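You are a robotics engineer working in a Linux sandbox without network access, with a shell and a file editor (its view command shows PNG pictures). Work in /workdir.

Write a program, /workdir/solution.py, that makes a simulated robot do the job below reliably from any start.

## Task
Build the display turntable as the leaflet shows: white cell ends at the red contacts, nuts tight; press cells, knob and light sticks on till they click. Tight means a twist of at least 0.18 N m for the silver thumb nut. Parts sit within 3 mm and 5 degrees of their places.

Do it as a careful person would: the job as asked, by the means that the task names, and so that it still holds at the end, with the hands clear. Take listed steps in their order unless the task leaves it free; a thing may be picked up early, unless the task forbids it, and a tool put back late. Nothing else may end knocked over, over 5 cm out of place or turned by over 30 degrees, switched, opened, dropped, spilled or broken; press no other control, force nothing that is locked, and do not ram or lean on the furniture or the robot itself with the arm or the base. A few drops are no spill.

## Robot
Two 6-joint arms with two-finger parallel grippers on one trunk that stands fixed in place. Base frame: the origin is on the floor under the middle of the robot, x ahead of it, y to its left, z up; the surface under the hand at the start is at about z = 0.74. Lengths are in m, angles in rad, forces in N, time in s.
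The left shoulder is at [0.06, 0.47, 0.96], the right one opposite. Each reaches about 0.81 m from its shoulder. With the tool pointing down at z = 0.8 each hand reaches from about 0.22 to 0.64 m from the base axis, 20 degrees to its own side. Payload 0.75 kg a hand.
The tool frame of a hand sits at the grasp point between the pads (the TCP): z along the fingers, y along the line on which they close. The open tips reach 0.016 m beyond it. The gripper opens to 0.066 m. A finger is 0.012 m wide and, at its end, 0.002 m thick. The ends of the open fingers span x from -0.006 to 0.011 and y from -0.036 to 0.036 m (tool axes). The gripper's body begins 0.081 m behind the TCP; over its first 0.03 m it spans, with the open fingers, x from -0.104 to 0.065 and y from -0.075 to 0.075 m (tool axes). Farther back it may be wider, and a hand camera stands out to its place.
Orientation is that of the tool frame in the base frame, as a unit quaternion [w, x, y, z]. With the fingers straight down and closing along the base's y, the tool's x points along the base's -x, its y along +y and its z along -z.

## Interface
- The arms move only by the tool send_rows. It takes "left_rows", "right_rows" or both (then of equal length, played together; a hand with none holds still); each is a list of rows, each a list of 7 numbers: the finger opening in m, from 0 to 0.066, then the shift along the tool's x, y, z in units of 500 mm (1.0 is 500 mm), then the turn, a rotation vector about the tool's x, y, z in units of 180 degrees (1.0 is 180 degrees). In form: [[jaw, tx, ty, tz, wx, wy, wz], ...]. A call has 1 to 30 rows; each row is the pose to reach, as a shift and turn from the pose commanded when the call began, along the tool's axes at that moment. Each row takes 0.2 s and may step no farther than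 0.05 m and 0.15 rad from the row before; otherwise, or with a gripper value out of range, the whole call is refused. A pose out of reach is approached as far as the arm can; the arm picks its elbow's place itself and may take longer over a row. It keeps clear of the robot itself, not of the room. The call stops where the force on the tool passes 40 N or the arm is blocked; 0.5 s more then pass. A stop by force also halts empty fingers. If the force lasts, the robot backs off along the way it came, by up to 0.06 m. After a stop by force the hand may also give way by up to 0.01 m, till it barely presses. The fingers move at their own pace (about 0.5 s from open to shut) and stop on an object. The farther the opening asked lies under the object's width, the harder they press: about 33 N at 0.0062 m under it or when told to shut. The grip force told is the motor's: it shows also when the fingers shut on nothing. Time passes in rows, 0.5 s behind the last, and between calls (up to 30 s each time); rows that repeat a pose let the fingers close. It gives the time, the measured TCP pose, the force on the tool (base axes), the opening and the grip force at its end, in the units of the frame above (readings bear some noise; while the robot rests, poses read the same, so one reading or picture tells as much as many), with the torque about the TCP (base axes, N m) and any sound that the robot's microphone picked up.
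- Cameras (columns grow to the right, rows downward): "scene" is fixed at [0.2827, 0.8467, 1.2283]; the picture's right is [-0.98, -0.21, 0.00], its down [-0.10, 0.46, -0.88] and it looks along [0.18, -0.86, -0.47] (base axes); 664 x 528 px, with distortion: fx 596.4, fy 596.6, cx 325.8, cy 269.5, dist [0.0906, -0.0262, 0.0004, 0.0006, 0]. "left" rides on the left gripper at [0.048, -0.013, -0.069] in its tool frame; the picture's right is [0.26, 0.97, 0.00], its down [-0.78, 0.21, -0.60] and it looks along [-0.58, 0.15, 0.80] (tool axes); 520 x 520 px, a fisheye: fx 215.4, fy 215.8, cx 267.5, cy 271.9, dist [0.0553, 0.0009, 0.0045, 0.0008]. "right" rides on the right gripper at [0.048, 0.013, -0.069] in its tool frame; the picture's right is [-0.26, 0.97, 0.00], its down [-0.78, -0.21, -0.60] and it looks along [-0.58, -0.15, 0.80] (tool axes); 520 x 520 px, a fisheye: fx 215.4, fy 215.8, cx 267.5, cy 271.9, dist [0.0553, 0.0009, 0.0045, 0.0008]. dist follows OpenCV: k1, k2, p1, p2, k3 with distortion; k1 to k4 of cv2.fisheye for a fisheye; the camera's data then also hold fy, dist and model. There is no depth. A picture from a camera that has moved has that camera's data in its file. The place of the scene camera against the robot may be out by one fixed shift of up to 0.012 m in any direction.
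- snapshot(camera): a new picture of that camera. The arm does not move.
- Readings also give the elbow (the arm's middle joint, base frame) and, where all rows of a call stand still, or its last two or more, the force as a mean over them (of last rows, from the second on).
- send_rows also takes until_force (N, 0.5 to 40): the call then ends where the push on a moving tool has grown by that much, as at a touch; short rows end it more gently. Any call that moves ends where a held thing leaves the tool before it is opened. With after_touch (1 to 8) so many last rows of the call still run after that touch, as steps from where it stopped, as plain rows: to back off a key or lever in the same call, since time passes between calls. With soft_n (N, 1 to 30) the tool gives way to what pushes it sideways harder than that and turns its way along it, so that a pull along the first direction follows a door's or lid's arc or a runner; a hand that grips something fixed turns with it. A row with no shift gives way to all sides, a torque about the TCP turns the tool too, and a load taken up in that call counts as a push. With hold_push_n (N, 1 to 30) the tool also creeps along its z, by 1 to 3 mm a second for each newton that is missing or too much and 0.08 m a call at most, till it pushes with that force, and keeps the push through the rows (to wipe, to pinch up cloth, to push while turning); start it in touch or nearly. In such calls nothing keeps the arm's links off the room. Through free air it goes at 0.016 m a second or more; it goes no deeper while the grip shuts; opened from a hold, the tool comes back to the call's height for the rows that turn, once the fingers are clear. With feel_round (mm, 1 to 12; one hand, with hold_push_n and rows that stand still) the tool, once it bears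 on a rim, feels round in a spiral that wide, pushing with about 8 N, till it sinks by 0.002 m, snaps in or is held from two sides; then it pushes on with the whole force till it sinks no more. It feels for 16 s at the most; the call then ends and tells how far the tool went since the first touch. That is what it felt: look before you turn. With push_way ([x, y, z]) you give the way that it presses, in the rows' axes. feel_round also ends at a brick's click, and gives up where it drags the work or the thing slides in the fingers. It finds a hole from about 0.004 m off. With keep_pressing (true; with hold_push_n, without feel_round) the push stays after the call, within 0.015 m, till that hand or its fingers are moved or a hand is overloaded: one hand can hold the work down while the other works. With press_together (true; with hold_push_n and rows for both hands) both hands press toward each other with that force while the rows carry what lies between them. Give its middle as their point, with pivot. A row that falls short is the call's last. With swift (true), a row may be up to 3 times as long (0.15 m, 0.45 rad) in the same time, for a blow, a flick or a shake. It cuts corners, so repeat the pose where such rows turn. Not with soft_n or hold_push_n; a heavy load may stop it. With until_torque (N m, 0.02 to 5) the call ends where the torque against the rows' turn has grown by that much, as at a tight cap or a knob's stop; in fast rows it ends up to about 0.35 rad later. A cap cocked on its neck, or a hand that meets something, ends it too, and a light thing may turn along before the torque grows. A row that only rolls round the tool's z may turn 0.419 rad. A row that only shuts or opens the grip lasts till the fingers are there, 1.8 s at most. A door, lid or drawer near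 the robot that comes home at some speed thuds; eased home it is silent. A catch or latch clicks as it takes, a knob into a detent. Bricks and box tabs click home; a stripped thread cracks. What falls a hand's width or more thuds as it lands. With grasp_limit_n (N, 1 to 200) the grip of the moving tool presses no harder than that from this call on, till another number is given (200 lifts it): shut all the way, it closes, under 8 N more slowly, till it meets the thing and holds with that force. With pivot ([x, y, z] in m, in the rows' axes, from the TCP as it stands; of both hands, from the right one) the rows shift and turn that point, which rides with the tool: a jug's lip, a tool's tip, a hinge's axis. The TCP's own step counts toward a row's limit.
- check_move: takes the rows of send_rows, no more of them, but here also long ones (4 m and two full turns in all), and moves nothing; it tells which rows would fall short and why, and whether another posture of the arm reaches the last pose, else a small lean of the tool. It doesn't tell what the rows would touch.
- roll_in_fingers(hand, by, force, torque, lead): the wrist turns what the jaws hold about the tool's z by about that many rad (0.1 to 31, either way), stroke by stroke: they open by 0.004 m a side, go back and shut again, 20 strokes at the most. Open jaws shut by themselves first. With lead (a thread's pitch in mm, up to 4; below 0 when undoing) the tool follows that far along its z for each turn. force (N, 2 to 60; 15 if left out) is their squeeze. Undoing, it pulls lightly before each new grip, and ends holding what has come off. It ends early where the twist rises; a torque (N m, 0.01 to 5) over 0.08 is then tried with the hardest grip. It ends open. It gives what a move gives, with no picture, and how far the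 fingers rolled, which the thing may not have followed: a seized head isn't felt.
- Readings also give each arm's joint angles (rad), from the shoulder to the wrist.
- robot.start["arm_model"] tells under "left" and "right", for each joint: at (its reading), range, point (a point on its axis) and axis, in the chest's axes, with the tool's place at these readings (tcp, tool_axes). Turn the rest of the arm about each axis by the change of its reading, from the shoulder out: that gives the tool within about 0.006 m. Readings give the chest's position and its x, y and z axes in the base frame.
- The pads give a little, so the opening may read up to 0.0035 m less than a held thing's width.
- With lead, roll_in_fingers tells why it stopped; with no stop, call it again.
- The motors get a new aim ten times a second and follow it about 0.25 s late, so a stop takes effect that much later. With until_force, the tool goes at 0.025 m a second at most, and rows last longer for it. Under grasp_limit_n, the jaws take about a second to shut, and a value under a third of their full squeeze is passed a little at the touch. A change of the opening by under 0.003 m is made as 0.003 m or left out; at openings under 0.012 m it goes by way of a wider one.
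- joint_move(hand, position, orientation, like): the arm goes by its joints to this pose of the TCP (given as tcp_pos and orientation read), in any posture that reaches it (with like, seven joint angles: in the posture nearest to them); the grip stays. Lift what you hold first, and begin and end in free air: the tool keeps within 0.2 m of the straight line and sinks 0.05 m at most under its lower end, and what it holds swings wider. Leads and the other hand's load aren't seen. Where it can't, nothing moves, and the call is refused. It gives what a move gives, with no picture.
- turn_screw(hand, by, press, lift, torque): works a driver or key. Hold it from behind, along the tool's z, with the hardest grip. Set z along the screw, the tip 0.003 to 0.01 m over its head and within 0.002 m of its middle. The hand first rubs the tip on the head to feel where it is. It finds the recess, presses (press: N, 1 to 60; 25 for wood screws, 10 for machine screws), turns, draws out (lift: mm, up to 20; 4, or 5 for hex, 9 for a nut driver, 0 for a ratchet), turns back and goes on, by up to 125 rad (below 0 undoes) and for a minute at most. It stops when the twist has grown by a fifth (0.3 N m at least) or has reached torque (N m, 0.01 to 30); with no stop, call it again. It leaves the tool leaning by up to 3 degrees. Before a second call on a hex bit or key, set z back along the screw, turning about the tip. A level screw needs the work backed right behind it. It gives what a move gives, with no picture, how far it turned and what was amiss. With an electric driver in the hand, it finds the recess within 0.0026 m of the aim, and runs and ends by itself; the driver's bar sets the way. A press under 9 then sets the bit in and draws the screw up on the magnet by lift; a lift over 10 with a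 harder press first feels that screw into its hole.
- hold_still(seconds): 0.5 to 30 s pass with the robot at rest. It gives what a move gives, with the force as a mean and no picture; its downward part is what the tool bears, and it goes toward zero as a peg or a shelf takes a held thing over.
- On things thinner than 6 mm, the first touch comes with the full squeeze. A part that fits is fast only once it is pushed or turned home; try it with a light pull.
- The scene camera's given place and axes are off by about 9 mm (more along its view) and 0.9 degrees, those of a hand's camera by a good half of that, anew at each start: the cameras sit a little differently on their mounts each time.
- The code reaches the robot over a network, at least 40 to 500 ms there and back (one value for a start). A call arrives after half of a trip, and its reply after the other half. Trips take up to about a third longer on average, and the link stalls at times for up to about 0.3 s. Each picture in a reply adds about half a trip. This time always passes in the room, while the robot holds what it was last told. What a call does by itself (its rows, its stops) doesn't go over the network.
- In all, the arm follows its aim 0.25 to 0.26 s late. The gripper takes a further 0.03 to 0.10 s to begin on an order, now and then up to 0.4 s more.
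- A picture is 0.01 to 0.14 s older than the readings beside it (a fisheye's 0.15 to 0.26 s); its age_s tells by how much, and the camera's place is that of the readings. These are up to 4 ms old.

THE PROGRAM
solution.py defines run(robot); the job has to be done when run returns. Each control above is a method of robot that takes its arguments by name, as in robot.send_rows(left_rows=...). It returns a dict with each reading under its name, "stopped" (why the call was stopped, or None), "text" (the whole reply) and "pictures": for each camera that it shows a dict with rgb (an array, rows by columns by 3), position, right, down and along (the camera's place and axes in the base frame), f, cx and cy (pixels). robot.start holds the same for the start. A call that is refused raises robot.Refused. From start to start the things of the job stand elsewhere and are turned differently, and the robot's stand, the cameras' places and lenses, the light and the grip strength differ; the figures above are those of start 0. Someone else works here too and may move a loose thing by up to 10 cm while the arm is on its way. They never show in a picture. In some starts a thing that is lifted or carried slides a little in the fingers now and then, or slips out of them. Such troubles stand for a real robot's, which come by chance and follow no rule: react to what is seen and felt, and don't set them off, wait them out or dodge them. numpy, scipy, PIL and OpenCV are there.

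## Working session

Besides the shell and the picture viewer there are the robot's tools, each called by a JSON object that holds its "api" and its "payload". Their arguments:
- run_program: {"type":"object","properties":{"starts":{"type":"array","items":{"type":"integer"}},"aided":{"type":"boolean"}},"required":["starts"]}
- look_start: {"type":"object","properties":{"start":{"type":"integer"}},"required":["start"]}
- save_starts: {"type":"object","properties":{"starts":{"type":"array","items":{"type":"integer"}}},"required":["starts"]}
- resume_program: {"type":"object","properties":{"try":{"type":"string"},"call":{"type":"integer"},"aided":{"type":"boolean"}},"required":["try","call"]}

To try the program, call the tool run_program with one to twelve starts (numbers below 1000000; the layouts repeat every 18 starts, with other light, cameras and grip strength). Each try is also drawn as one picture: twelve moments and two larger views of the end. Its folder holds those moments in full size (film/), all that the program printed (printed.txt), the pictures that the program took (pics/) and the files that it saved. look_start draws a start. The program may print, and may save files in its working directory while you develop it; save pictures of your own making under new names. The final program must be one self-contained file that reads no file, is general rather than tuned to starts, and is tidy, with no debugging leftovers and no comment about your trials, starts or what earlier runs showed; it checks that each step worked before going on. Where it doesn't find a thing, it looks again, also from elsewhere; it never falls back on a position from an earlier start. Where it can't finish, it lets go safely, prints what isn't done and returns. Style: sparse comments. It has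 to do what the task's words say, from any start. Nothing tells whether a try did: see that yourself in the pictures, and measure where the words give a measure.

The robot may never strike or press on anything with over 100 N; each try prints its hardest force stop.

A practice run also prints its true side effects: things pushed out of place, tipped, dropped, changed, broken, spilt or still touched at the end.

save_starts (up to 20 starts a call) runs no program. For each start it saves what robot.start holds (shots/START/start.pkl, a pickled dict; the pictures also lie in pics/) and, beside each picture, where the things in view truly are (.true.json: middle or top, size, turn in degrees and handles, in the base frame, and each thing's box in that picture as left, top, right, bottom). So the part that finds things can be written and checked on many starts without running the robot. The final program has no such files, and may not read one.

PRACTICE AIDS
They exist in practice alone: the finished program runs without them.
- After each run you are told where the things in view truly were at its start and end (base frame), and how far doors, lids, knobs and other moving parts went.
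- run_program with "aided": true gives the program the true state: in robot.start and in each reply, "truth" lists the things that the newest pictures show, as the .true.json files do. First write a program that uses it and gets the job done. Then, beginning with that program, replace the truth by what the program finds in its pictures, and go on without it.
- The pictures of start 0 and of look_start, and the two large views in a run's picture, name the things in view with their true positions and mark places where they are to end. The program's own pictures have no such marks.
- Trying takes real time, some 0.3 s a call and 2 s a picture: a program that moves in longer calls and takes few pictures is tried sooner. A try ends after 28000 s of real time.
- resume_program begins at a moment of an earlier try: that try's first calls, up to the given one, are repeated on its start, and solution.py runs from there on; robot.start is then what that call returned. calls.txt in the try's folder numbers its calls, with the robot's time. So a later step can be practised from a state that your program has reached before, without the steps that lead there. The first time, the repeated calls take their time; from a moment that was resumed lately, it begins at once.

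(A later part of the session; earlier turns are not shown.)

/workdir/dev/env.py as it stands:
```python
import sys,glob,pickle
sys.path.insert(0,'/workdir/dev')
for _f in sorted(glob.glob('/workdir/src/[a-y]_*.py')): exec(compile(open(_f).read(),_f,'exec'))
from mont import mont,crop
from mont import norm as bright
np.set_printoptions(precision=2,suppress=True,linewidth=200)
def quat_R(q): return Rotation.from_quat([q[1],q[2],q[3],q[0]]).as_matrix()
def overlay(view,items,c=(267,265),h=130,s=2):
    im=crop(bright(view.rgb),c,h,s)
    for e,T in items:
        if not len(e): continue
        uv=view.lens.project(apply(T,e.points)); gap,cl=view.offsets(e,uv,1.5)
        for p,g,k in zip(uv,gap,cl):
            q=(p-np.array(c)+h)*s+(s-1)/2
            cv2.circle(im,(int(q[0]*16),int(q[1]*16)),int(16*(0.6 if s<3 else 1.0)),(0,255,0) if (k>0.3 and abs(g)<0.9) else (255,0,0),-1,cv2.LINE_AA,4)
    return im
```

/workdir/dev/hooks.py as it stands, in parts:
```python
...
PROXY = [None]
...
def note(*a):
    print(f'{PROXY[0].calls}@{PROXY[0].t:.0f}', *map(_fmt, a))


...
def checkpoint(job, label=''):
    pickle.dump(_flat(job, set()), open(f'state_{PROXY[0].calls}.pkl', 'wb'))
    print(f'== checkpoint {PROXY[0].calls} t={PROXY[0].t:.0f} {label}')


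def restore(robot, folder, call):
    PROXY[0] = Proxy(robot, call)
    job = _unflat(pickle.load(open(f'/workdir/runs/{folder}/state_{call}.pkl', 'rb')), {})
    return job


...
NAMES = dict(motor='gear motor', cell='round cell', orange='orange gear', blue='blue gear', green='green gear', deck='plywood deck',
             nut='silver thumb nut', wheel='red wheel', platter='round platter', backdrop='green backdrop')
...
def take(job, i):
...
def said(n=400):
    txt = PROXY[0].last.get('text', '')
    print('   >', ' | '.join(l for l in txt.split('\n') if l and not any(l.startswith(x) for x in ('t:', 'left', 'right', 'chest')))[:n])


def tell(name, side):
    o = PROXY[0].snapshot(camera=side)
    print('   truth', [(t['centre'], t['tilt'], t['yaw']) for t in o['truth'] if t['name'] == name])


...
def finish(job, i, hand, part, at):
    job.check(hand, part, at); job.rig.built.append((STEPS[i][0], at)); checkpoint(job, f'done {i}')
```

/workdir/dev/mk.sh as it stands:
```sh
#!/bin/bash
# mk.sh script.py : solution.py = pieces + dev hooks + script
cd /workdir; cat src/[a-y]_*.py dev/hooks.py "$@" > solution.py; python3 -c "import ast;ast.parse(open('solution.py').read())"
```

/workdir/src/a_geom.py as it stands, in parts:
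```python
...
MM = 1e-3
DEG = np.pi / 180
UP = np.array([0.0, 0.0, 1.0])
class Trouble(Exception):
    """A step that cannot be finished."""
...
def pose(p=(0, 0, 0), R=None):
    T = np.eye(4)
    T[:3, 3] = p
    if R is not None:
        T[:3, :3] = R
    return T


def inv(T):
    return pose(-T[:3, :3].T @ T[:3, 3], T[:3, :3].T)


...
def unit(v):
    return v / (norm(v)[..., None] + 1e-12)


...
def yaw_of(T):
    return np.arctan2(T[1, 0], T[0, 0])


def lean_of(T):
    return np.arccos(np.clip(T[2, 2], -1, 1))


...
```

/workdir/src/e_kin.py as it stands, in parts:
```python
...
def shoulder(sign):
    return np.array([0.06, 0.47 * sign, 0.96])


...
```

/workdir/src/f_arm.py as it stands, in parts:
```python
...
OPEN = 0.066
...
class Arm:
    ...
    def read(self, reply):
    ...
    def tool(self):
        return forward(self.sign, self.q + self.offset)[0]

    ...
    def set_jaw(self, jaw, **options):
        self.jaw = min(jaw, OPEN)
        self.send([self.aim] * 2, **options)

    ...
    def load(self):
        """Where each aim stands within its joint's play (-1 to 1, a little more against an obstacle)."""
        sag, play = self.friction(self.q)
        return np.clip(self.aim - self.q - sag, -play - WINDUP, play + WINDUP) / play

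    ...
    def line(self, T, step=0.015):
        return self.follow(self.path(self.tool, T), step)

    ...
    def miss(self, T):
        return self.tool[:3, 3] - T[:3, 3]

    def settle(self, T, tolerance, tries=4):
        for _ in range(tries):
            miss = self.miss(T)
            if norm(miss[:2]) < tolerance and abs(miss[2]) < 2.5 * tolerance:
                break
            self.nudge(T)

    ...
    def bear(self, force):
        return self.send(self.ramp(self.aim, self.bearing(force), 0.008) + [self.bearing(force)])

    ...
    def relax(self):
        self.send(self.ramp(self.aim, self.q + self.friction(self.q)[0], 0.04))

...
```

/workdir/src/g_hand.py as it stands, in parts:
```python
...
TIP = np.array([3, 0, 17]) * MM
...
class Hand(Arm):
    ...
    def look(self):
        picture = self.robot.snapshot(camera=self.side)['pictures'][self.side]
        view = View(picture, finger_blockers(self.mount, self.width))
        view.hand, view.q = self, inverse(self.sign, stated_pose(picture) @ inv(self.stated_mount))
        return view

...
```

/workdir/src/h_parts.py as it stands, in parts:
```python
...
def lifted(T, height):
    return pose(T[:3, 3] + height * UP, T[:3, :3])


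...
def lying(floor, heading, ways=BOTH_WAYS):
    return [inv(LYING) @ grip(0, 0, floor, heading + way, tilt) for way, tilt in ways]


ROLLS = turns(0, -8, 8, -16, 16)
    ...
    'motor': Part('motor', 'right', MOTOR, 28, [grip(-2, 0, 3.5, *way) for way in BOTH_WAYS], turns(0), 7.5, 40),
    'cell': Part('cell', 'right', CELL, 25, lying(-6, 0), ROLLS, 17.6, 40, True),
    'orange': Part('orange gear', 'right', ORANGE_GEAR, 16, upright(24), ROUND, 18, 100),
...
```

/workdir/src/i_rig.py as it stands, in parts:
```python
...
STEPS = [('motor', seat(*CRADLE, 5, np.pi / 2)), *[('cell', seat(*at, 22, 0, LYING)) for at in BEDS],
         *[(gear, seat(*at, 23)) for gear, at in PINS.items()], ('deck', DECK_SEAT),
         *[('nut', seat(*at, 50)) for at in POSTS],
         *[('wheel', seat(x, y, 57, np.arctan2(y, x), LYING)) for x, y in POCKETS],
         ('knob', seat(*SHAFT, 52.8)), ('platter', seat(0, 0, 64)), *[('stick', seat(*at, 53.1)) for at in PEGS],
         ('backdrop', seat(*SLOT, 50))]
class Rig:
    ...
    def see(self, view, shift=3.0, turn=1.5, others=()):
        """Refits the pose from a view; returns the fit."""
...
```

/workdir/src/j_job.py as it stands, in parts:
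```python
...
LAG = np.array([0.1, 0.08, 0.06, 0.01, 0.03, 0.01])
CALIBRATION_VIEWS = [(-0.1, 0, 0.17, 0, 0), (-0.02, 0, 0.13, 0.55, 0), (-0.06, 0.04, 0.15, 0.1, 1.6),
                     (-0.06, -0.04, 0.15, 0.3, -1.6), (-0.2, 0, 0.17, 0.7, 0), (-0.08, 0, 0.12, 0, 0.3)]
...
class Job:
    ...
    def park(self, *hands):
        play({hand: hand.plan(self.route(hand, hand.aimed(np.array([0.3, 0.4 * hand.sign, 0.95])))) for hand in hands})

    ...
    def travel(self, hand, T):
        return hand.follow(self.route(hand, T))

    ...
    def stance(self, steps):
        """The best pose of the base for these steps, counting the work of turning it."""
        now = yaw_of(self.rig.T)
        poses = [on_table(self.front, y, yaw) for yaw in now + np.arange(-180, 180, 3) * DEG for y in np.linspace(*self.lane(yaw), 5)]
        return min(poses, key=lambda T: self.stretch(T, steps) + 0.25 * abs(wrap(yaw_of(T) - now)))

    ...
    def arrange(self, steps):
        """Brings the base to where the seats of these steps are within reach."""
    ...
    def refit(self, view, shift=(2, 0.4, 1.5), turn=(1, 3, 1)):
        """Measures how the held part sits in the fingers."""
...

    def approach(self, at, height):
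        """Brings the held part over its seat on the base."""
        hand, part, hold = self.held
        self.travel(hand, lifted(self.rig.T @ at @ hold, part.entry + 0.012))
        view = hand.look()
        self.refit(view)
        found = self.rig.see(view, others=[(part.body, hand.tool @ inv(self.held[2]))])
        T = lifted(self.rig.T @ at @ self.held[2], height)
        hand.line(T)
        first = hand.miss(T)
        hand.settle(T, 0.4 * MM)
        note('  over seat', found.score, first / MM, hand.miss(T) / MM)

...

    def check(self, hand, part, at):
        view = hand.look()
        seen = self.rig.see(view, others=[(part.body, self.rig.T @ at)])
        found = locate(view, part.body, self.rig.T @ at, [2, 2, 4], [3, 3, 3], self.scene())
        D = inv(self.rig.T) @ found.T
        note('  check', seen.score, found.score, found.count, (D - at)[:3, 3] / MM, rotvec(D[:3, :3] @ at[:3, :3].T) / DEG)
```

```bash
cd /workdir/dev && cat pm.py && python3 - <<'E'
import pickle,numpy as np
np.set_printoptions(precision=1,suppress=True,linewidth=200,floatmode='fixed')
M=pickle.load(open('/workdir/runs/020_start1/moves.pkl','rb'))
print(len(M))
for m in M[:70]:
    f=lambda v:' '.join(f'{x*1e3:6.1f}' for x in v[[0,1,2,4]])
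    print(m['call'],len(m['aims']),'daim',f(m['aims'][-1]-m['aim0']),'| dq',f(m['q']-m['q0']),'| lead',f(m['aims'][-1]-m['q']),'|',m['force'],m['torque'].round(2).tolist())
E
```

```text
from env import *
from plot import plot
M=pickle.load(open(sorted(glob.glob('/workdir/runs/*/moves.pkl'))[-1],'rb'))
A=np.array([m['aims'][-1] for m in M])*1e3; Q=np.array([m['q'] for m in M])*1e3; n=np.arange(len(M))
mont([plot([(n,A[:,j]-A[0,j]),(n,Q[:,j]-A[0,j])],700,280,f'joint {j}: aim red, q green') for j in range(6)],'m1.png',2)
print(Q[0]/1e3,np.diff([m['t'] for m in M])[:5])
181
163 4 daim    0.0  -37.1  -44.1   75.9 | dq   -1.2  -44.2  -17.5   61.3 | lead   -5.0  -38.7  -26.4    4.2 | [ 0.3 -0.2 -3.6] [0.08, -0.07, -0.05]
164 1 daim    1.5    0.0    0.0    0.0 | dq   -0.1   -0.3   -0.8    0.5 | lead   -3.4  -38.4  -25.6    3.8 | [ 0.5  1.2 -4.6] [0.05, -0.08, -0.02]
165 1 daim    1.5    0.0    0.0    0.0 | dq   -0.2   -0.4   -4.9    2.6 | lead   -1.7  -38.0  -20.7    1.2 | [-0.7 -1.0 -3.6] [0.06, -0.08, -0.04]
166 1 daim    1.5    0.0    0.0    0.0 | dq   -0.0    0.4   -2.9    2.0 | lead   -0.2  -38.4  -17.8   -0.8 | [-2.0 -1.9 -3.5] [0.05, -0.07, -0.01]
167 1 daim    1.5    0.0    0.0    0.0 | dq   -0.0   -0.7   -8.8    3.5 | lead    1.3  -37.7   -9.0   -4.3 | [-2.5 -3.6 -2.9] [0.06, -0.07, 0.01]
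168 1 daim    1.5    0.0    0.0    0.0 | dq    0.1   -0.4   -0.2    0.1 | lead    2.7  -37.3   -8.8   -4.4 | [ 3.5  4.8 -2.1] [-0.07, 0.04, -0.01]
169 1 daim    1.5    0.0    0.0    0.0 | dq    0.1   -0.1   -0.4   -0.5 | lead    4.2  -37.2   -8.4   -3.9 | [-0.5 -0.8 -2.5] [0.04, -0.05, 0.06]
170 1 daim    1.5    0.0    0.0    0.0 | dq    0.4   -0.4    0.2   -2.0 | lead    5.2  -36.8   -8.7   -1.9 | [ 3.2  3.4 -2.4] [-0.05, 0.05, -0.01]
171 1 daim    1.5    0.0    0.0    0.0 | dq    1.8   -0.0   -0.4   -3.3 | lead    4.9  -36.7   -8.3    1.5 | [ 7.1  8.9 -1.7] [-0.06, 0.06, 0.01]
172 1 daim    1.5    0.0    0.0    0.0 | dq    3.1   -0.4    1.9   -1.7 | lead    3.3  -36.3  -10.2    3.2 | [ 5.3  7.3 -2.5] [0.02, 0.01, 0.08]
173 1 daim    1.5    0.0    0.0    0.0 | dq   -0.3   -0.9    4.6   -0.1 | lead    5.1  -35.4  -14.7    3.3 | [ 8.3 12.1 -2.2] [-0.06, 0.07, 0.03]
174 1 daim   -1.5    0.0    0.0    0.0 | dq    0.6   -0.3    0.9    0.0 | lead    3.1  -35.1  -15.6    3.3 | [ 6.3  8.3 -2.1] [-0.07, 0.03, 0.02]
175 1 daim   -1.5    0.0    0.0    0.0 | dq    0.3   -0.4    0.1    0.4 | lead    1.3  -34.7  -15.7    2.9 | [ 3.1  4.7 -2.4] [0.04, 0.0, 0.0]
176 1 daim   -1.5    0.0    0.0    0.0 | dq   -0.0   -0.3   -0.1   -0.1 | lead   -0.2  -34.4  -15.6    3.0 | [ 5.8  9.3 -3.0] [-0.05, 0.06, -0.02]
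177 1 daim   -1.5    0.0    0.0    0.0 | dq    0.1   -0.4    0.1    0.5 | lead   -1.7  -34.0  -15.7    2.5 | [ 0.7  0.9 -1.9] [0.07, -0.03, -0.03]
178 1 daim   -1.5    0.0    0.0    0.0 | dq    0.4   -0.1   -0.5    1.7 | lead   -3.6  -33.9  -15.2    0.8 | [-1.7 -1.7 -2.3] [0.08, -0.05, -0.06]
179 1 daim   -1.5    0.0    0.0    0.0 | dq   -0.3    0.1   -1.3    0.3 | lead   -4.8  -34.0  -14.0    0.5 | [-1.9 -1.5 -2.9] [0.07, -0.04, -0.04]
180 1 daim   -1.5    0.0    0.0    0.0 | dq   -0.1   -0.7    0.5   -0.4 | lead   -6.2  -33.3  -14.4    0.9 | [-1.0 -1.2 -1.9] [0.0, 0.04, 0.02]
181 1 daim   -1.5    0.0    0.0    0.0 | dq   -0.1   -0.3   -0.1    0.0 | lead   -7.6  -33.0  -14.3    0.8 | [ 0.3  1.1 -2.4] [-0.07, 0.07, 0.05]
182 1 daim   -1.5    0.0    0.0    0.0 | dq   -0.2   -0.1   -0.5   -0.3 | lead   -8.9  -33.0  -13.8    1.1 | [-0.6 -0.5 -2.4] [-0.03, 0.04, 0.02]
183 1 daim   -1.5    0.0    0.0    0.0 | dq   -2.5   -0.0   -1.8   -0.7 | lead   -7.9  -32.9  -12.0    1.8 | [ 0.3  0.4 -1.2] [-0.07, 0.07, -0.03]
184 1 daim   -1.5    0.0    0.0    0.0 | dq   -3.9   -1.0    0.7    1.0 | lead   -5.6  -31.9  -12.7    0.8 | [-3.3 -4.0 -2.6] [0.07, -0.06, -0.07]
185 1 daim   -1.5    0.0    0.0    0.0 | dq   -1.9    0.2   -1.1   -0.9 | lead   -5.2  -32.1  -11.6    1.7 | [-0.2  1.7 -1.7] [-0.02, 0.05, -0.06]
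186 1 daim   -1.5    0.0    0.0    0.0 | dq   -2.2    0.2   -0.9    2.9 | lead   -4.5  -32.4  -10.7   -1.2 | [-0.9  0.4 -2.9] [0.07, -0.09, 0.01]
187 1 daim   -1.5    0.0    0.0    0.0 | dq   -1.3   -1.0    1.2   -1.4 | lead   -4.7  -31.4  -11.9    0.3 | [ 1.0  2.0 -1.6] [-0.01, -0.02, 0.01]
188 1 daim   -1.5    0.0    0.0    0.0 | dq   -1.1   -0.5   -0.3   -0.1 | lead   -5.1  -30.8  -11.6    0.3 | [ 1.7  1.3 -1.1] [-0.02, -0.05, -0.01]
189 1 daim    0.0    2.5    0.0    0.0 | dq   -0.6    0.3   -1.2    0.6 | lead   -4.5  -28.6  -10.4   -0.3 | [-0.7 -1.1 -0.9] [-0.07, 0.01, -0.06]
190 1 daim    0.0    2.5    0.0    0.0 | dq   -0.2   -0.6    0.8   -0.7 | lead   -4.3  -25.5  -11.2    0.4 | [ 3.1  4.7 -0.3] [-0.04, 0.09, -0.08]
191 1 daim    0.0    2.5    0.0    0.0 | dq   -0.5    0.5   -0.5   -2.6 | lead   -3.8  -23.6  -10.7    3.1 | [ 3.7  6.2 -0.2] [-0.05, 0.12, -0.09]
192 1 daim    0.0    2.5    0.0    0.0 | dq    0.5   -0.1    3.7    0.8 | lead   -4.3  -20.9  -14.4    2.3 | [-1.9 -1.9 -1.3] [0.07, 0.04, 0.03]
193 1 daim    0.0    2.5    0.0    0.0 | dq   -0.1   -0.1   -0.7    2.9 | lead   -4.2  -18.4  -13.7   -0.7 | [-0.5 -1.2 -0.6] [-0.05, 0.09, 0.01]
194 1 daim    0.0    2.5    0.0    0.0 | dq    0.1    0.1   -0.2   -0.2 | lead   -4.3  -16.0  -13.5   -0.5 | [-2.0 -2.5 -0.7] [-0.04, -0.01, -0.04]
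195 1 daim    0.0    2.5    0.0    0.0 | dq   -0.1   -0.2    0.5   -1.2 | lead   -4.2  -13.3  -14.0    0.7 | [-0.8 -0.7 -0.5] [-0.1, -0.01, -0.07]
196 1 daim    0.0    2.5    0.0    0.0 | dq   -0.5   -0.7    3.5   -7.1 | lead   -3.7  -10.1  -17.4    7.9 | [3.2 4.6 0.0] [-0.08, 0.04, -0.04]
197 1 daim    0.0    2.5    0.0    0.0 | dq    0.0    1.8   -2.0    9.2 | lead   -3.7   -9.5  -15.4   -1.4 | [-4.2 -6.8 -0.2] [-0.09, 0.12, 0.01]
198 1 daim    0.0    2.5    0.0    0.0 | dq    0.1    0.4   -0.5   -2.9 | lead   -3.8   -7.3  -14.9    1.5 | [-3.1 -4.4  0.8] [0.02, 0.02, 0.02]
199 1 daim    0.0    2.5    0.0    0.0 | dq    0.0    6.7   -0.4    4.7 | lead   -3.8  -11.6  -14.5   -3.2 | [ -6.6 -11.2  -0.8] [0.06, -0.01, -0.05]
200 1 daim    0.0    2.5    0.0    0.0 | dq    0.0    0.9   -0.0   -3.4 | lead   -3.8  -10.0  -14.5    0.2 | [-4.0 -6.7  0.8] [-0.08, 0.04, -0.06]
201 1 daim    0.0    2.5    0.0    0.0 | dq   -0.2    8.7   -7.6    6.5 | lead   -3.6  -16.2   -6.9   -6.4 | [-6.7 -9.9  0.2] [0.05, -0.01, -0.03]
202 1 daim    0.0    2.5    0.0    0.0 | dq   -0.1    1.2   -0.2   -2.0 | lead   -3.5  -14.9   -6.7   -4.4 | [-3.0 -3.5  0.1] [-0.06, 0.08, -0.05]
203 1 daim    0.0    2.5    0.0    0.0 | dq   -0.1    0.3   -0.0   -3.3 | lead   -3.5  -12.7   -6.7   -1.1 | [-2.4 -1.8  1.9] [-0.07, 0.06, -0.05]
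204 1 daim    0.0    2.5    0.0    0.0 | dq   -0.1    0.8    0.9   -3.1 | lead   -3.4  -10.9   -7.6    2.1 | [2.1 1.2 1.8] [-0.06, 0.06, -0.06]
205 1 daim    0.0   -2.5    0.0    0.0 | dq   -0.4    1.3    0.1    4.9 | lead   -3.0  -14.8   -7.7   -2.8 | [-6.1 -8.3  0.0] [0.09, 0.0, -0.08]
206 1 daim    0.0   -2.5    0.0    0.0 | dq   -0.2    0.3   -0.5    3.0 | lead   -2.8  -17.6   -7.2   -5.8 | [-4.5 -6.6  0.3] [0.01, 0.0, -0.04]
207 1 daim    0.0   -2.5    0.0    0.0 | dq    0.0    0.2    0.1   -2.0 | lead   -2.8  -20.3   -7.3   -3.8 | [-0.2 -0.5 -0.4] [-0.1, -0.04, -0.02]
208 1 daim    0.0   -2.5    0.0    0.0 | dq   -0.0    0.1   -0.1    1.1 | lead   -2.8  -22.9   -7.2   -4.9 | [-2.7 -3.7  0.1] [-0.01, -0.04, -0.08]
209 1 daim    0.0   -2.5    0.0    0.0 | dq    0.4    0.1   -0.4    1.3 | lead   -3.2  -25.5   -6.8   -6.2 | [-5.0 -4.4 -1.1] [0.06, -0.09, -0.04]
210 1 daim    0.0   -2.5    0.0    0.0 | dq   -0.4   -0.4    0.6   -4.9 | lead   -2.8  -27.6   -7.5   -1.3 | [ 4.7  6.5 -1.2] [-0.1, 0.11, -0.03]
211 1 daim    0.0   -2.5    0.0    0.0 | dq    0.2   -0.5    1.4   -2.1 | lead   -2.9  -29.6   -8.8    0.8 | [ 5.4  7.6 -1.4] [-0.08, 0.02, 0.01]
212 1 daim    0.0   -2.5    0.0    0.0 | dq   -0.2   -0.2    9.1   -5.0 | lead   -2.7  -32.0  -17.9    5.8 | [ 5.3  8.0 -2.6] [-0.01, -0.03, -0.04]
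213 1 daim    0.0   -2.5    0.0    0.0 | dq   -0.8   -0.5    0.3    3.3 | lead   -1.9  -33.9  -18.2    2.6 | [ 3.1  5.1 -2.9] [0.07, -0.1, -0.04]
214 1 daim    0.0   -2.5    0.0    0.0 | dq   -0.2   -0.2   -0.6    3.7 | lead   -1.8  -36.2  -17.5   -1.1 | [ 0.8  2.0 -3.7] [0.01, -0.03, -0.03]
215 1 daim    0.0   -2.5    0.0    0.0 | dq    0.3   -0.4    0.0    2.4 | lead   -2.1  -38.3  -17.6   -3.5 | [-0.2 -0.4 -3.9] [0.1, -0.08, -0.05]
216 1 daim    0.0   -2.5    0.0    0.0 | dq    0.1   -0.9   -0.5   -4.3 | lead   -2.1  -39.9  -17.1    0.8 | [ 3.0  4.9 -3.6] [-0.11, 0.0, -0.05]
217 1 daim    0.0   -2.5    0.0    0.0 | dq   -0.7    0.3   -1.7    1.6 | lead   -1.5  -42.7  -15.4   -0.8 | [ 1.3  2.8 -5.0] [0.03, -0.08, 0.0]
218 1 daim    0.0   -2.5    0.0    0.0 | dq    0.6   -0.2   -9.5    6.8 | lead   -2.0  -45.0   -5.8   -7.6 | [ 0.2  0.5 -3.4] [0.02, -0.01, -0.07]
219 1 daim    0.0   -2.5    0.0    0.0 | dq   -0.2   -0.6   -0.1   -1.7 | lead   -1.8  -46.9   -5.7   -5.9 | [ 2.3  2.7 -3.5] [0.09, 0.0, 0.03]
220 1 daim    0.0   -2.5    0.0    0.0 | dq   -0.1   -8.0    1.3   -3.6 | lead   -1.7  -41.3   -7.1   -2.3 | [ 6.5 10.3 -3.5] [-0.12, -0.03, -0.07]
221 1 daim    0.0   -2.5    0.0    0.0 | dq   -0.3   -3.0   -0.2    1.2 | lead   -1.4  -40.8   -6.9   -3.5 | [ 0.0 -0.5 -2.6] [0.03, -0.06, -0.03]
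222 1 daim    0.0   -2.5    0.0    0.0 | dq    0.1   -0.2   -1.9    4.6 | lead   -1.4  -43.2   -5.0   -8.2 | [-1.9 -1.1 -3.3] [0.0, -0.08, -0.05]
223 1 daim    0.0   -2.5    0.0    0.0 | dq   -0.0    0.6   -2.3    0.1 | lead   -1.4  -46.2   -2.7   -8.2 | [-0.3 -1.6 -3.3] [0.05, 0.0, 0.02]
224 1 daim    0.0   -2.5    0.0    0.0 | dq   -0.3   -0.5   -4.4    3.9 | lead   -1.2  -48.3    1.7  -12.1 | [ 0.0 -1.0 -3.8] [0.08, -0.02, 0.02]
225 1 daim    0.0   -2.5    0.0    0.0 | dq   -0.2   -6.0    1.8   -9.5 | lead   -0.9  -44.8   -0.0   -2.7 | [ 5.2  7.1 -2.3] [0.0, -0.05, -0.01]
226 1 daim    0.0   -2.5    0.0    0.0 | dq   -0.1   -0.2   -0.4    3.1 | lead   -0.8  -47.0    0.3   -5.8 | [ 5.4  6.6 -3.5] [0.1, -0.02, 0.01]
227 1 daim    0.0   -2.5    0.0    0.0 | dq   -0.1   -0.7    0.2    1.7 | lead   -0.6  -48.8    0.1   -7.5 | [ 5.7  7.4 -2.2] [0.05, -0.09, 0.03]
228 1 daim    0.0   -2.5    0.0    0.0 | dq    0.5  -10.0   10.7  -10.2 | lead   -1.1  -41.3  -10.6    2.7 | [ 7.8 10.8 -1.4] [-0.03, 0.09, 0.02]
229 1 daim    0.0    0.0    2.0    0.0 | dq   -0.1   -0.5    0.3   -0.3 | lead   -1.0  -40.8   -9.0    3.0 | [ 6.5  9.4 -2.1] [-0.05, 0.1, 0.07]
230 1 daim    0.0    0.0    2.0    0.0 | dq    0.0   -0.7    8.2   -7.4 | lead   -1.0  -40.1  -15.2   10.4 | [ 8.4 12.0 -1.9] [-0.07, 0.09, 0.02]
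231 1 daim    0.0    0.0    2.0    0.0 | dq    0.0   -0.1   -0.9    7.0 | lead   -1.1  -40.0  -12.3    3.4 | [ 4.5  7.0 -2.1] [0.02, -0.11, -0.05]
232 1 daim    0.0    0.0    2.0    0.0 | dq   -0.0   -1.3    3.8   -3.0 | lead   -1.0  -38.7  -14.1    6.5 | [ 8.7 12.4 -1.4] [-0.08, 0.02, -0.02]
```

```bash
cd /workdir
python3 - <<'E'
import re
p='/workdir/src/j_job.py'; s=open(p).read()
a=s.index("    def approach(self, at, height):"); b=s.index("    def check(self, hand, part, at):")
new='''    def sight(self, at):
        """Measures the held part and the base afresh; returns the tool pose that seats the part."""
        hand, part, hold = self.held
        view = hand.look()
        self.refit(view)
        found = self.rig.see(view, others=[(part.body, hand.tool @ inv(self.held[2]))])
        note('  base', found.score, found.count)
        return self.rig.T @ at @ self.held[2]

    def lower(self, at):
        """Sets the held part into its seat, trying again wherever it lands on the rim.

        A blocked arm slides outward as it is pushed down, so each try begins a little inward."""
        hand, part, hold = self.held
        T = self.rig.T @ at @ hold
        self.travel(hand, lifted(T, part.entry + 0.012))
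        out = unit((T[:3, 3] - shoulder(hand.sign)) * [1, 1, 0])
        axes = np.array([out, np.cross(UP, out), UP])
        for k, aside in enumerate(PECKS):
            if k % 3 == 0:
                T = self.sight(at)
            aim = pose(T[:3, 3] + np.array(aside) * MM @ axes[:2], T[:3, :3])
            hand.line(lifted(aim, part.entry + 0.005))
            hand.settle(lifted(aim, part.entry + 0.005), 0.7 * MM, 2)
            over = axes @ hand.miss(T) / MM
            hand.line(lifted(aim, part.entry - 0.012), 0.005)
            note('  peck', over, axes @ hand.miss(T) / MM, hand.force)
            if hand.miss(T)[2] < max(part.entry - 0.007, 0.55 * part.entry):
                if part.entry > 0.009:
                    hand.line(lifted(T, -0.005), 0.006)
                    note('  down', axes @ hand.miss(T) / MM, hand.force)
                return T
            hand.line(lifted(aim, part.entry + (0.012 if k % 3 == 2 else 0.005)))
        raise Trouble(f'the {part.name} does not go into its seat')

    def release(self):
        hand, part, hold = self.held
        hand.relax()
        hand.set_jaw(part.width + 0.007)
        self.held = None
        hand.line(lifted(hand.tool, 0.025))
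        hand.set_jaw(OPEN)

    def press(self, hand, top, force):
        """Presses on a point with the fingertips."""
        R = hand.tool[:3, :3]
        T = pose(top - R @ TIP, R)
        hand.jaw = 0.008
        hand.line(lifted(T, 0.008))
        hand.settle(lifted(T, 0.008), 1 * MM, 2)
        hand.line(lifted(T, -0.002), 0.006)
        note('  touch', hand.miss(T) / MM, hand.force)
        for share in (0.4, 0.7, 1):
            hand.bear(share * force)
            note('  bear', share * force, hand.miss(T) / MM, hand.force)
        hand.relax()
        hand.line(lifted(T, 0.02))
        hand.set_jaw(OPEN)

'''
s=s[:a]+new+s[b:]
s=s.replace("CALIBRATION_VIEWS =","PECKS = [(-1, 0), (-1.3, 0), (-1, 0.8), (-1, -0.8), (-2.5, 0), (0, 0), (-1, 1.6), (-1, -1.6), (-1.5, 0)]\nCALIBRATION_VIEWS =")
open(p,'w').write(s)
p='/workdir/src/h_parts.py'; s=open(p).read()
s=s.replace("CELL, 25, lying(-6, 0), ROLLS","CELL, 49, lying(4.5, 90), ROLLS")
open(p,'w').write(s)
E
cat > dev/x5.py <<'E'

def main(robot):
    job = restore(robot, '022_start1', 155)
    hand, part, at = take(job, 2); checkpoint(job)
    for k in range(4):
        T = job.lower(at); job.refit(hand.look(), (2, 0.4, 2), (1, 10, 1))
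        if k < 3: hand.line(lifted(T, part.entry + 0.012))
    job.release(); job.check(hand, part, at); tell('round cell', 'right')
    job.press(hand, (job.rig.T @ at)[:3, 3] + 0.0165 * UP, 24)
    finish(job, 2, hand, part, at); tell('round cell', 'right')
    job.arrange(STEPS[3:]); checkpoint(job, 'arranged')
E
dev/mk.sh dev/x5.py
```

```text
(no output)
```

{"api": "resume_program", "payload": {"try": "022_start1", "call": 155, "aided": true}}

```text
start 1: the program ran to its end; ended at 431 s after 110 calls; force stops 0; side effects: none; picture: runs/024_start1/film.png
truly, at the start (base frame, m): turntable base middle [0.556, 0.069, 0.77], turned -103.0 degrees; gear motor middle [0.485, -0.2, 0.757], turned 0.0 degrees; green gear middle [0.56, -0.122, 0.754], turned -90.0 degrees; blue gear middle [0.485, -0.122, 0.754], turned -90.0 degrees; orange gear middle [0.643, -0.122, 0.768], turned -90.0 degrees; plywood deck middle [0.555, 0.365, 0.763], turned -90.0 degrees; red wheel middle [0.39, 0.455, 0.751], turned -90.0 degrees; red wheel middle [0.39, 0.395, 0.751], turned -90.0 degrees; red wheel middle [0.39, 0.335, 0.751], turned -90.0 degrees; red wheel middle [0.39, 0.275, 0.751], turned -90.0 degrees; round platter middle [0.669, -0.299, 0.766], turned 172.0 degrees; green backdrop middle [0.673, 0.365, 0.794], turned -90.0 degrees; round cell middle [0.404, -0.155, 0.757], turned -90.0 degrees; round cell middle [0.404, -0.255, 0.757], turned -90.0 degrees; silver thumb nut middle [0.435, 0.455, 0.752], turned -90.0 degrees; silver thumb nut middle [0.435, 0.395, 0.752], turned -90.0 degrees
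truly, at the end (base frame, m): turntable base middle [0.411, 0.081, 0.77], turned -124.0 degrees; gear motor middle [0.369, 0.028, 0.759], turned -34.0 degrees; green gear middle [0.56, -0.122, 0.754], turned -90.0 degrees; blue gear middle [0.485, -0.122, 0.754], turned -90.0 degrees; orange gear middle [0.643, -0.122, 0.768], turned -90.0 degrees; plywood deck middle [0.555, 0.365, 0.763], turned -90.0 degrees; red wheel middle [0.39, 0.455, 0.751], turned -90.0 degrees; red wheel middle [0.39, 0.395, 0.751], turned -90.0 degrees; red wheel middle [0.39, 0.335, 0.751], turned -90.0 degrees; red wheel middle [0.39, 0.275, 0.751], turned -90.0 degrees; round platter middle [0.668, -0.299, 0.766], turned 172.0 degrees; green backdrop middle [0.673, 0.365, 0.794], turned -90.0 degrees; round cell middle [0.467, 0.125, 0.763], turned -123.0 degrees; round cell middle [0.43, 0.15, 0.763], turned -125.0 degrees; silver thumb nut middle [0.435, 0.455, 0.752], turned -90.0 degrees; silver thumb nut middle [0.435, 0.395, 0.752], turned -90.0 degrees
157@272 pick cell 0.678 99 [1.0 -1.4 -2.2] [0.7 0.1 1.5] lean 4
159@276   gripped [-0.6 0.6 -1.2] 49
== checkpoint 160 t=278 
163@286   in hand 0.69 62 [0.1 0.6 1.5] [-0.1 -0.2 -0.5]
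163@286   base 0.666 447
167@292   peck [0.5 0.9 22.7] [-1.7 -2.3 6.3] [1.3 0.0 4.4]
168@294   down [-1.0 -2.6 -0.0] [-9.2 -14.1 10.3]
169@294   in hand 0.729 75 [-0.4 0.3 -0.9] [-0.4 2.5 0.2]
172@298   in hand 0.682 63 [0.9 0.1 -0.2] [0.1 0.3 -0.3]
172@298   base 0.588 456
176@304   peck [-0.8 0.0 24.0] [0.4 0.4 16.4] [-5.7 -9.1 11.0]
179@308   peck [-1.1 0.3 22.5] [-2.7 -1.1 8.0] [-1.9 -4.1 3.6]
180@309   down [-1.1 -3.0 0.9] [-10.7 -15.7 9.3]
181@309   in hand 0.657 69 [-0.4 0.0 0.1] [-0.3 -4.3 0.4]
184@314   in hand 0.708 66 [0.3 0.0 -0.2] [0.1 0.1 -0.6]
184@314   base 0.668 457
187@318   peck [-0.4 -0.2 22.4] [-1.4 -3.0 7.1] [-0.6 -0.6 6.2]
188@320   down [-0.8 -3.1 1.8] [-11.1 -14.1 10.2]
189@320   in hand 0.717 71 [-0.7 -0.0 -0.1] [-0.1 2.8 0.1]
192@324   in hand 0.653 64 [0.8 0.0 -0.1] [0.0 0.4 0.2]
192@324   base 0.58 438
196@330   peck [-0.8 0.0 21.7] [-2.2 -2.1 7.3] [-1.8 -4.9 5.3]
197@332   down [-0.9 -3.0 0.1] [-9.1 -16.2 10.8]
198@332   in hand 0.799 72 [-0.6 0.0 -0.0] [-0.1 3.8 0.1]
203@337   check 0.65 0.902 95 [-0.3 0.9 -1.8] [0.2 0.1 -0.7]
   truth [([0.37, -0.019, 0.763], 10, 85.0), ([0.414, -0.023, 0.763], 7, 83.0)]
207@341   touch [0.0 -1.5 -4.4] [-2.6 -4.5 3.4]
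208@343   bear 9.6 [0.1 -1.1 -5.5] [1.6 1.1 12.9]
209@344   bear 16.8 [0.2 -1.2 -5.7] [-0.1 -0.5 23.3]
210@346   bear 24 [0.2 -1.2 -5.8] [4.7 6.9 30.2]
214@350   check 0.661 0.883 94 [-0.2 0.7 -2.5] [0.1 0.2 -1.2]
== checkpoint 214 t=350 done 2
   truth [([0.37, -0.019, 0.763], 10, 85.0), ([0.414, -0.023, 0.763], 10, 84.0)]
215@350 stance [0.406 0.0892] -122 3.98 10.2
222@366 handle left 0.654 [-0.5 -1.8 0.2] 13.6 23.9
225@371 handle right 0.648 [-0.7 -0.1 0.3] 13.6 27.6
242@393 after haul [2.1 0.4 1.0] -3.36
248@406 handle left 0.724 [-0.6 1.2 -4.0] 13.3 23.8
251@410 handle right 0.663 [0.4 -0.1 1.7] 13.6 23.8
264@427 after haul [2.7 -0.3 -0.2] -1.49
== checkpoint 265 t=431 arranged
```

```bash
cd /workdir/dev && python3 - <<'E'
from lv import *
LOG,V=load('024')
for l in LOG:
    if l['name']=='BASE':
        t=[x for x in V[l['call']]['truth'] if x['name']=='turntable base']
        print(l['call'],(l['T'][:3,3]*1e3).round(1),round(yaw_of(l['T'])/DEG,2),round(lean_of(l['T'])/DEG,2),round(l['score'],2),[(x['centre'],x['yaw']) for x in t])
E
python3 lv.py 024 163 169 203 214 h=150 s=2 cols=2
```

```text
163 [402.7  61.9 739.9] 89.04 0.23 0.67 [([0.405, 0.051, 0.77], 88.0)]
172 [399.8  59.7 739.8] 87.35 0.14 0.59 [([0.403, 0.049, 0.77], 87.0)]
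184 [399.5  59.6 740. ] 87.17 0.07 0.67 [([0.402, 0.049, 0.77], 86.0)]
192 [395.7  56.9 739.4] 85.1 0.07 0.58 [([0.399, 0.047, 0.77], 84.0)]
203 [396.1  57.1 739.6] 85.05 0.15 0.65 [([0.399, 0.047, 0.77], 84.0)]
214 [395.8  57.2 739.8] 85.05 0.15 0.66 [([0.399, 0.047, 0.77], 84.0)]
218 [397.1  54.5 740.1] 85.1 0.29 0.65 [([0.399, 0.047, 0.77], 84.0)]
223 [395.4  57.7 739.9] 84.93 0.49 0.65 [([0.399, 0.047, 0.77], 84.0)]
242 [407.8  89.6 741. ] -178.41 0.07 0.77 [([0.41, 0.083, 0.77], -179.0)]
244 [407.8  90.6 739.4] -178.28 0.18 0.72 [([0.41, 0.083, 0.77], -179.0)]
249 [406.4  93.4 741.1] -178.11 0.38 0.66 [([0.41, 0.083, 0.77], -179.0)]
264 [408.4  88.9 739.8] -123.14 0.08 0.75 [([0.411, 0.081, 0.77], -124.0)]
```

View /workdir/dev/m1.png

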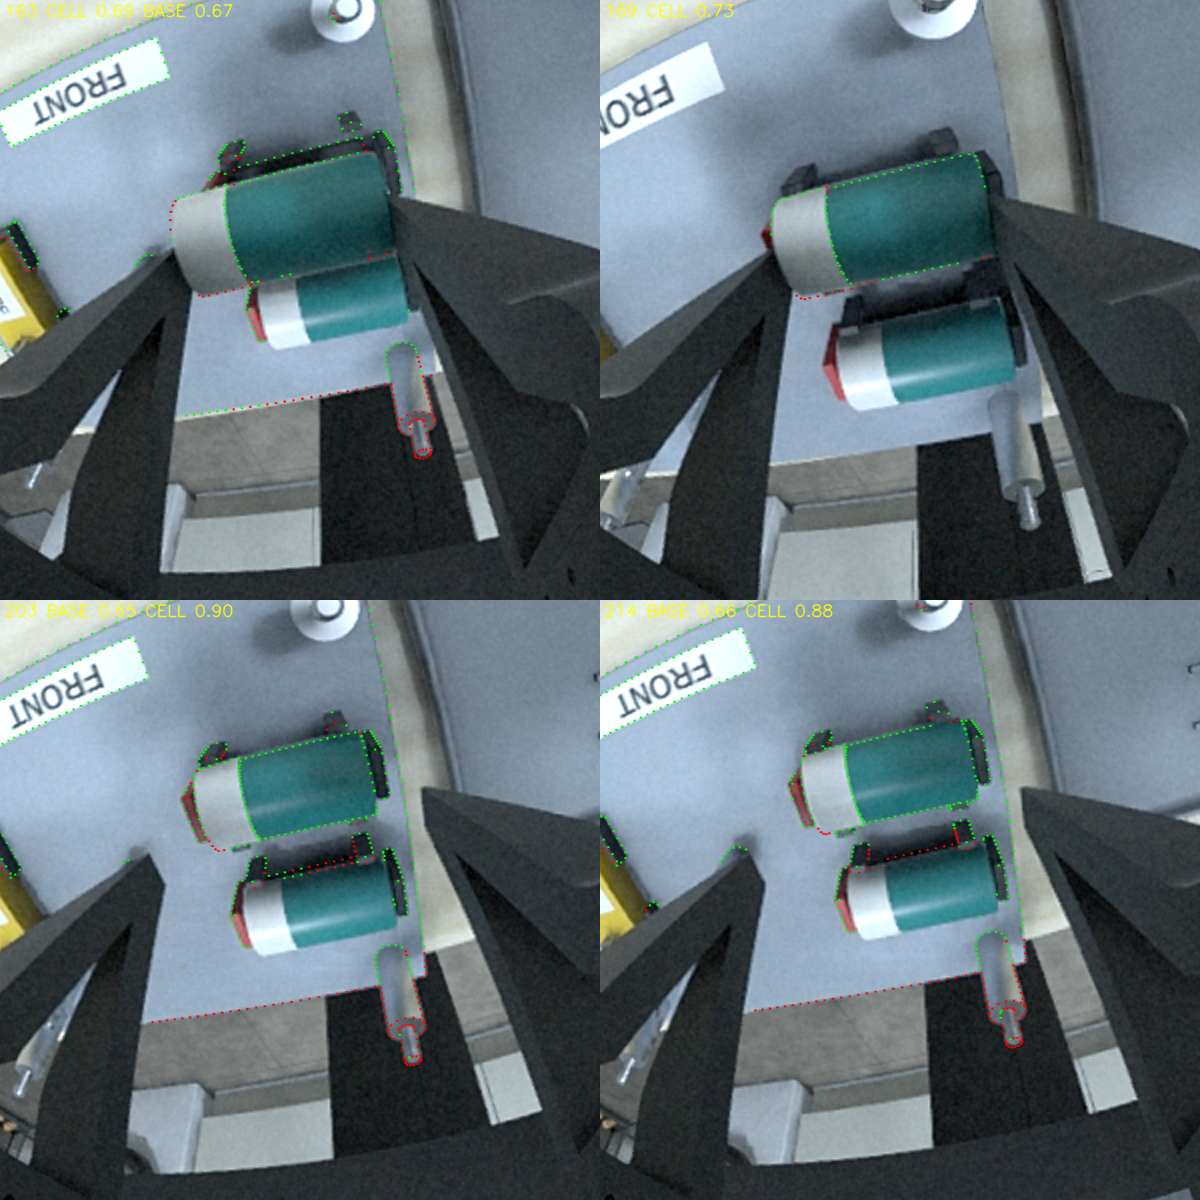

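```bash
cd /workdir
cat > dev/x5.py <<'E'

def main(robot):
    job = restore(robot, '024_start1', 265)
    for i in (3, 4, 5, 6):
        hand, part, at = take(job, i); checkpoint(job)
        if i == 6: job.park(job.hands['right'])
        T = job.lower(at)
        job.release(); finish(job, i, hand, part, at); tell(NAMES[STEPS[i][0]], hand.side)
        if i == 5: job.park(hand)
E
dev/mk.sh dev/x5.py
```

```text
(no output)
```

{"api": "resume_program", "payload": {"try": "024_start1", "call": 265, "aided": true}}

```text
start 1: the program ran to its end; ended at 558 s after 88 calls; force stops 0; side effects: none; picture: runs/025_start1/film.png
truly, at the start (base frame, m): turntable base middle [0.556, 0.069, 0.77], turned -103.0 degrees; gear motor middle [0.485, -0.2, 0.757], turned 0.0 degrees; green gear middle [0.56, -0.122, 0.754], turned -90.0 degrees; blue gear middle [0.485, -0.122, 0.754], turned -90.0 degrees; orange gear middle [0.643, -0.122, 0.768], turned -90.0 degrees; plywood deck middle [0.555, 0.365, 0.763], turned -90.0 degrees; red wheel middle [0.39, 0.455, 0.751], turned -90.0 degrees; red wheel middle [0.39, 0.395, 0.751], turned -90.0 degrees; red wheel middle [0.39, 0.335, 0.751], turned -90.0 degrees; red wheel middle [0.39, 0.275, 0.751], turned -90.0 degrees; round platter middle [0.669, -0.299, 0.766], turned 172.0 degrees; green backdrop middle [0.673, 0.365, 0.794], turned -90.0 degrees; round cell middle [0.404, -0.155, 0.757], turned -90.0 degrees; round cell middle [0.404, -0.255, 0.757], turned -90.0 degrees; silver thumb nut middle [0.435, 0.455, 0.752], turned -90.0 degrees; silver thumb nut middle [0.435, 0.395, 0.752], turned -90.0 degrees
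truly, at the end (base frame, m): turntable base middle [0.411, 0.081, 0.77], turned -124.0 degrees; gear motor middle [0.369, 0.028, 0.759], turned -34.0 degrees; orange gear middle [0.411, 0.081, 0.788], turned -63.0 degrees; plywood deck middle [0.41, 0.08, 0.794], turned -124.0 degrees; red wheel middle [0.39, 0.455, 0.751], turned -90.0 degrees; red wheel middle [0.39, 0.395, 0.751], turned -90.0 degrees; red wheel middle [0.39, 0.335, 0.751], turned -90.0 degrees; red wheel middle [0.39, 0.275, 0.751], turned -90.0 degrees; round platter middle [0.668, -0.299, 0.766], turned 172.0 degrees; green backdrop middle [0.673, 0.365, 0.794], turned -90.0 degrees; round cell middle [0.467, 0.125, 0.763], turned -123.0 degrees; round cell middle [0.43, 0.15, 0.763], turned -125.0 degrees; silver thumb nut middle [0.435, 0.455, 0.752], turned -90.0 degrees; silver thumb nut middle [0.435, 0.395, 0.752], turned -90.0 degrees; silver thumb nut middle [0.435, 0.335, 0.752], turned -90.0 degrees; silver thumb nut middle [0.435, 0.275, 0.752], turned -90.0 degrees
267@436 pick orange gear 0.685 145 [0.1 -0.7 0.1] [-0.2 -0.3 0.0] lean 32
271@442   gripped [-0.8 -0.5 1.0] 14.6
== checkpoint 272 t=443 
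274@447   in hand 0.512 112 [2.5 1.3 -1.7] [-1.0 2.7 0.7]
274@447   base 0.68 350
278@453   peck [1.4 0.3 24.9] [4.6 0.5 18.4] [0.7 2.2 8.7]
282@458   peck [-0.7 -0.1 24.3] [-0.0 0.3 8.9] [2.2 1.6 1.0]
283@459   down [0.7 0.3 1.5] [-7.7 -11.8 8.6]
288@465   check 0.788 0.639 143 [1.2 0.3 1.1] [0.2 0.3 0.0]
== checkpoint 288 t=465 done 3
   truth [([0.411, 0.081, 0.788], 0, -63.0)]
solution.py:835: RuntimeWarning: invalid value encountered in arccos
  lean = np.arccos(-T[2, 2])
291@469 pick blue gear 0.654 97 [-0.1 -0.9 -0.0] [0.1 -0.2 0.0] lean 16
293@472   gripped [1.0 0.6 1.0] 14.9
== checkpoint 294 t=474 
296@477   in hand 0.468 78 [1.2 0.7 0.5] [-0.0 0.1 0.2]
296@477   base 0.688 387
300@483   peck [-1.3 -0.4 22.2] [2.7 0.1 17.0] [-5.4 -9.0 8.4]
305@489   peck [-4.2 0.3 24.0] [-0.7 0.3 7.4] [-2.1 -2.4 3.2]
306@490   down [0.1 -0.2 4.5] [-13.3 -15.4 12.0]
311@495   check 0.681 0.758 90 [-0.2 -0.1 0.4] [0.1 1.4 0.0]
== checkpoint 311 t=495 done 4
   truth [([0.43, 0.041, 0.774], 0, -63.0)]
314@500 pick green gear 0.655 104 [-0.4 -1.2 -0.9] [0.2 -0.5 -2.4] lean 12
318@506   gripped [-0.5 -0.2 -0.7] 13.9
== checkpoint 319 t=508 
321@511   in hand 0.584 70 [0.9 0.7 -0.3] [-0.2 -0.1 0.1]
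321@511   base 0.651 345
323@514   peck [-0.9 0.3 22.9] [-0.5 0.1 9.6] [2.3 2.8 0.6]
324@516   down [0.3 -0.1 4.1] [-15.2 -20.7 16.2]
329@521   check 0.726 0.605 95 [-0.2 -0.5 1.1] [0.4 0.7 -0.0]
== checkpoint 329 t=521 done 5
   truth [([0.414, 0.009, 0.774], 0, -71.0)]
333@530 pick deck 0.83 670 [-6.1 1.2 -1.4] [0.1 0.2 0.7] lean 0
338@537   gripped [0.6 -2.0 0.2] 27.3
== checkpoint 339 t=538 
342@544   in hand 0.713 508 [-0.8 -0.3 0.4] [0.1 -0.7 -6.2]
342@544   base 0 0
346@550   peck [2.2 0.1 30.2] [-0.5 -1.7 12.5] [1.0 -1.1 4.4]
347@552   down [-0.5 -1.6 -0.4] [-6.4 8.4 11.7]
352@557   check 0.737 0.736 606 [1.0 -0.3 1.9] [0.2 -0.5 0.0]
== checkpoint 352 t=557 done 6
   truth [([0.41, 0.08, 0.794], 0, -124.0)]
```

```bash
cd /workdir
sed -i 's/lean = np.arccos(-T\[2, 2\])/lean = np.arccos(min(-T[2, 2], 1))/' src/h_parts.py
cat > dev/x5.py <<'E'

def main(robot):
    job = restore(robot, '025_start1', 352)
    hand, part, at = take(job, 7); checkpoint(job)
    job.travel(hand, lifted(job.rig.T @ at @ job.held[2], 0.022))
    T = job.sight(at)
    hand.line(lifted(T, 0.015)); hand.settle(lifted(T, 0.015), 0.5 * MM, 3); note('over', hand.miss(T) / MM, hand.q); checkpoint(job)
    hand.line(lifted(T, 0.003), 0.005); note('landed', hand.miss(T) / MM, hand.force)
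    job.refit(hand.look())
    for k in range(3):
        hand.read(PROXY[0].roll_in_fingers(hand='left', by=12, force=15, torque=0.22, lead=1.0)); said(600)
        note('rolled', hand.miss(T) / MM, hand.force, hand.torque * 100, hand.q, hand.width / MM); tell('silver thumb nut', 'left')
E
dev/mk.sh dev/x5.py
```

```text
(no output)
```

{"api": "resume_program", "payload": {"try": "025_start1", "call": 352, "aided": true}}

```text
start 1: the program ran to its end; ended at 653 s after 22 calls; force stops 0; side effects: tt tray l is still touched; picture: runs/026_start1/film.png
truly, at the start (base frame, m): turntable base middle [0.556, 0.069, 0.77], turned -103.0 degrees; gear motor middle [0.485, -0.2, 0.757], turned 0.0 degrees; green gear middle [0.56, -0.122, 0.754], turned -90.0 degrees; blue gear middle [0.485, -0.122, 0.754], turned -90.0 degrees; orange gear middle [0.643, -0.122, 0.768], turned -90.0 degrees; plywood deck middle [0.555, 0.365, 0.763], turned -90.0 degrees; red wheel middle [0.39, 0.455, 0.751], turned -90.0 degrees; red wheel middle [0.39, 0.395, 0.751], turned -90.0 degrees; red wheel middle [0.39, 0.335, 0.751], turned -90.0 degrees; red wheel middle [0.39, 0.275, 0.751], turned -90.0 degrees; round platter middle [0.669, -0.299, 0.766], turned 172.0 degrees; green backdrop middle [0.673, 0.365, 0.794], turned -90.0 degrees; round cell middle [0.404, -0.155, 0.757], turned -90.0 degrees; round cell middle [0.404, -0.255, 0.757], turned -90.0 degrees; silver thumb nut middle [0.435, 0.455, 0.752], turned -90.0 degrees; silver thumb nut middle [0.435, 0.395, 0.752], turned -90.0 degrees
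truly, at the end (base frame, m): turntable base middle [0.411, 0.081, 0.77], turned -124.0 degrees; gear motor middle [0.369, 0.028, 0.759], turned -34.0 degrees; orange gear middle [0.411, 0.081, 0.788], turned -62.0 degrees; plywood deck middle [0.41, 0.081, 0.794], turned -123.0 degrees; red wheel middle [0.607, 0.341, 0.762], turned -159.0 degrees; red wheel middle [0.552, 0.322, 0.779], turned -160.0 degrees; red wheel middle [0.496, 0.307, 0.795], turned -160.0 degrees; red wheel middle [0.442, 0.288, 0.811], turned -159.0 degrees; round platter middle [0.668, -0.299, 0.766], turned 172.0 degrees; green backdrop middle [0.641, 0.061, 0.831], turned -159.0 degrees; round cell middle [0.43, 0.15, 0.763], turned -125.0 degrees; silver thumb nut middle [0.629, 0.304, 0.762], turned -162.0 degrees; silver thumb nut middle [0.573, 0.285, 0.779], turned -161.0 degrees; silver thumb nut middle [0.517, 0.267, 0.795], turned -161.0 degrees; silver thumb nut middle [0.466, 0.251, 0.81], turned -163.0 degrees; speed knob middle [0.485, -0.28, 0.752], turned -90.0 degrees
354@560 pick thumb nut 0.154 45 [3.8 -31.7 0.6] [-0.0 -0.1 -0.0] lean 0
359@569   gripped [-1.1 2.1 -2.8] 2.8
== checkpoint 360 t=570 
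362@572   in hand 0 0 [0.0 -0.0 -0.0] [0.0 0.0 0.0]
362@572   base 0.637 313
366@577 over [0.8 0.5 15.3] [0.7 0.5 1.7 0.0 0.9 0.1]
== checkpoint 366 t=577 
367@579 landed [0.8 0.1 14.5] [-7.7 7.8 26.7]
368@579   in hand 0 0 [0.0 -0.0 -0.0] [0.0 0.0 0.0]
   #369 roll_in_fingers: fingers rolled: 0.087 | strokes: 2 | stopped: the twist at the wrist rose to the torque asked for
   > fingers rolled: 0.087 | strokes: 2 | stopped: the twist at the wrist rose to the torque asked for
369@592 rolled [6.8 5.9 13.8] [-2.0 2.5 0.2] [-7.0 -4.0 5.0] [0.7 0.5 1.7 0.0 0.9 -0.5] 11.2
   truth [([0.545, 0.367, 0.761], 14, -131.0), ([0.506, 0.323, 0.776], 14, -130.0)]
   #371 roll_in_fingers: fingers rolled: 0.087 | strokes: 2 | stopped: the twist at the wrist rose to the torque asked for
   > fingers rolled: 0.087 | strokes: 2 | stopped: the twist at the wrist rose to the torque asked for
371@626 rolled [12.8 7.1 18.4] [0.0 0.5 0.1] [-5.0 -6.0 -3.0] [0.6 0.5 1.7 0.0 1.0 -0.7] 65.7
   truth [([0.566, 0.358, 0.76], 14, -138.0), ([0.523, 0.318, 0.776], 14, -137.0)]
   #373 roll_in_fingers: fingers rolled: 0.105 | strokes: 2 | stopped: the twist at the wrist rose to the torque asked for
   > fingers rolled: 0.105 | strokes: 2 | stopped: the twist at the wrist rose to the torque asked for
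373@652 rolled [21.9 20.2 20.1] [-1.8 1.1 0.5] [-4.0 -11.0 8.0] [0.6 0.5 1.7 0.0 1.0 -1.3] 38.7
   truth [([0.629, 0.304, 0.762], 16, -162.0), ([0.573, 0.285, 0.779], 16, -161.0)]
```

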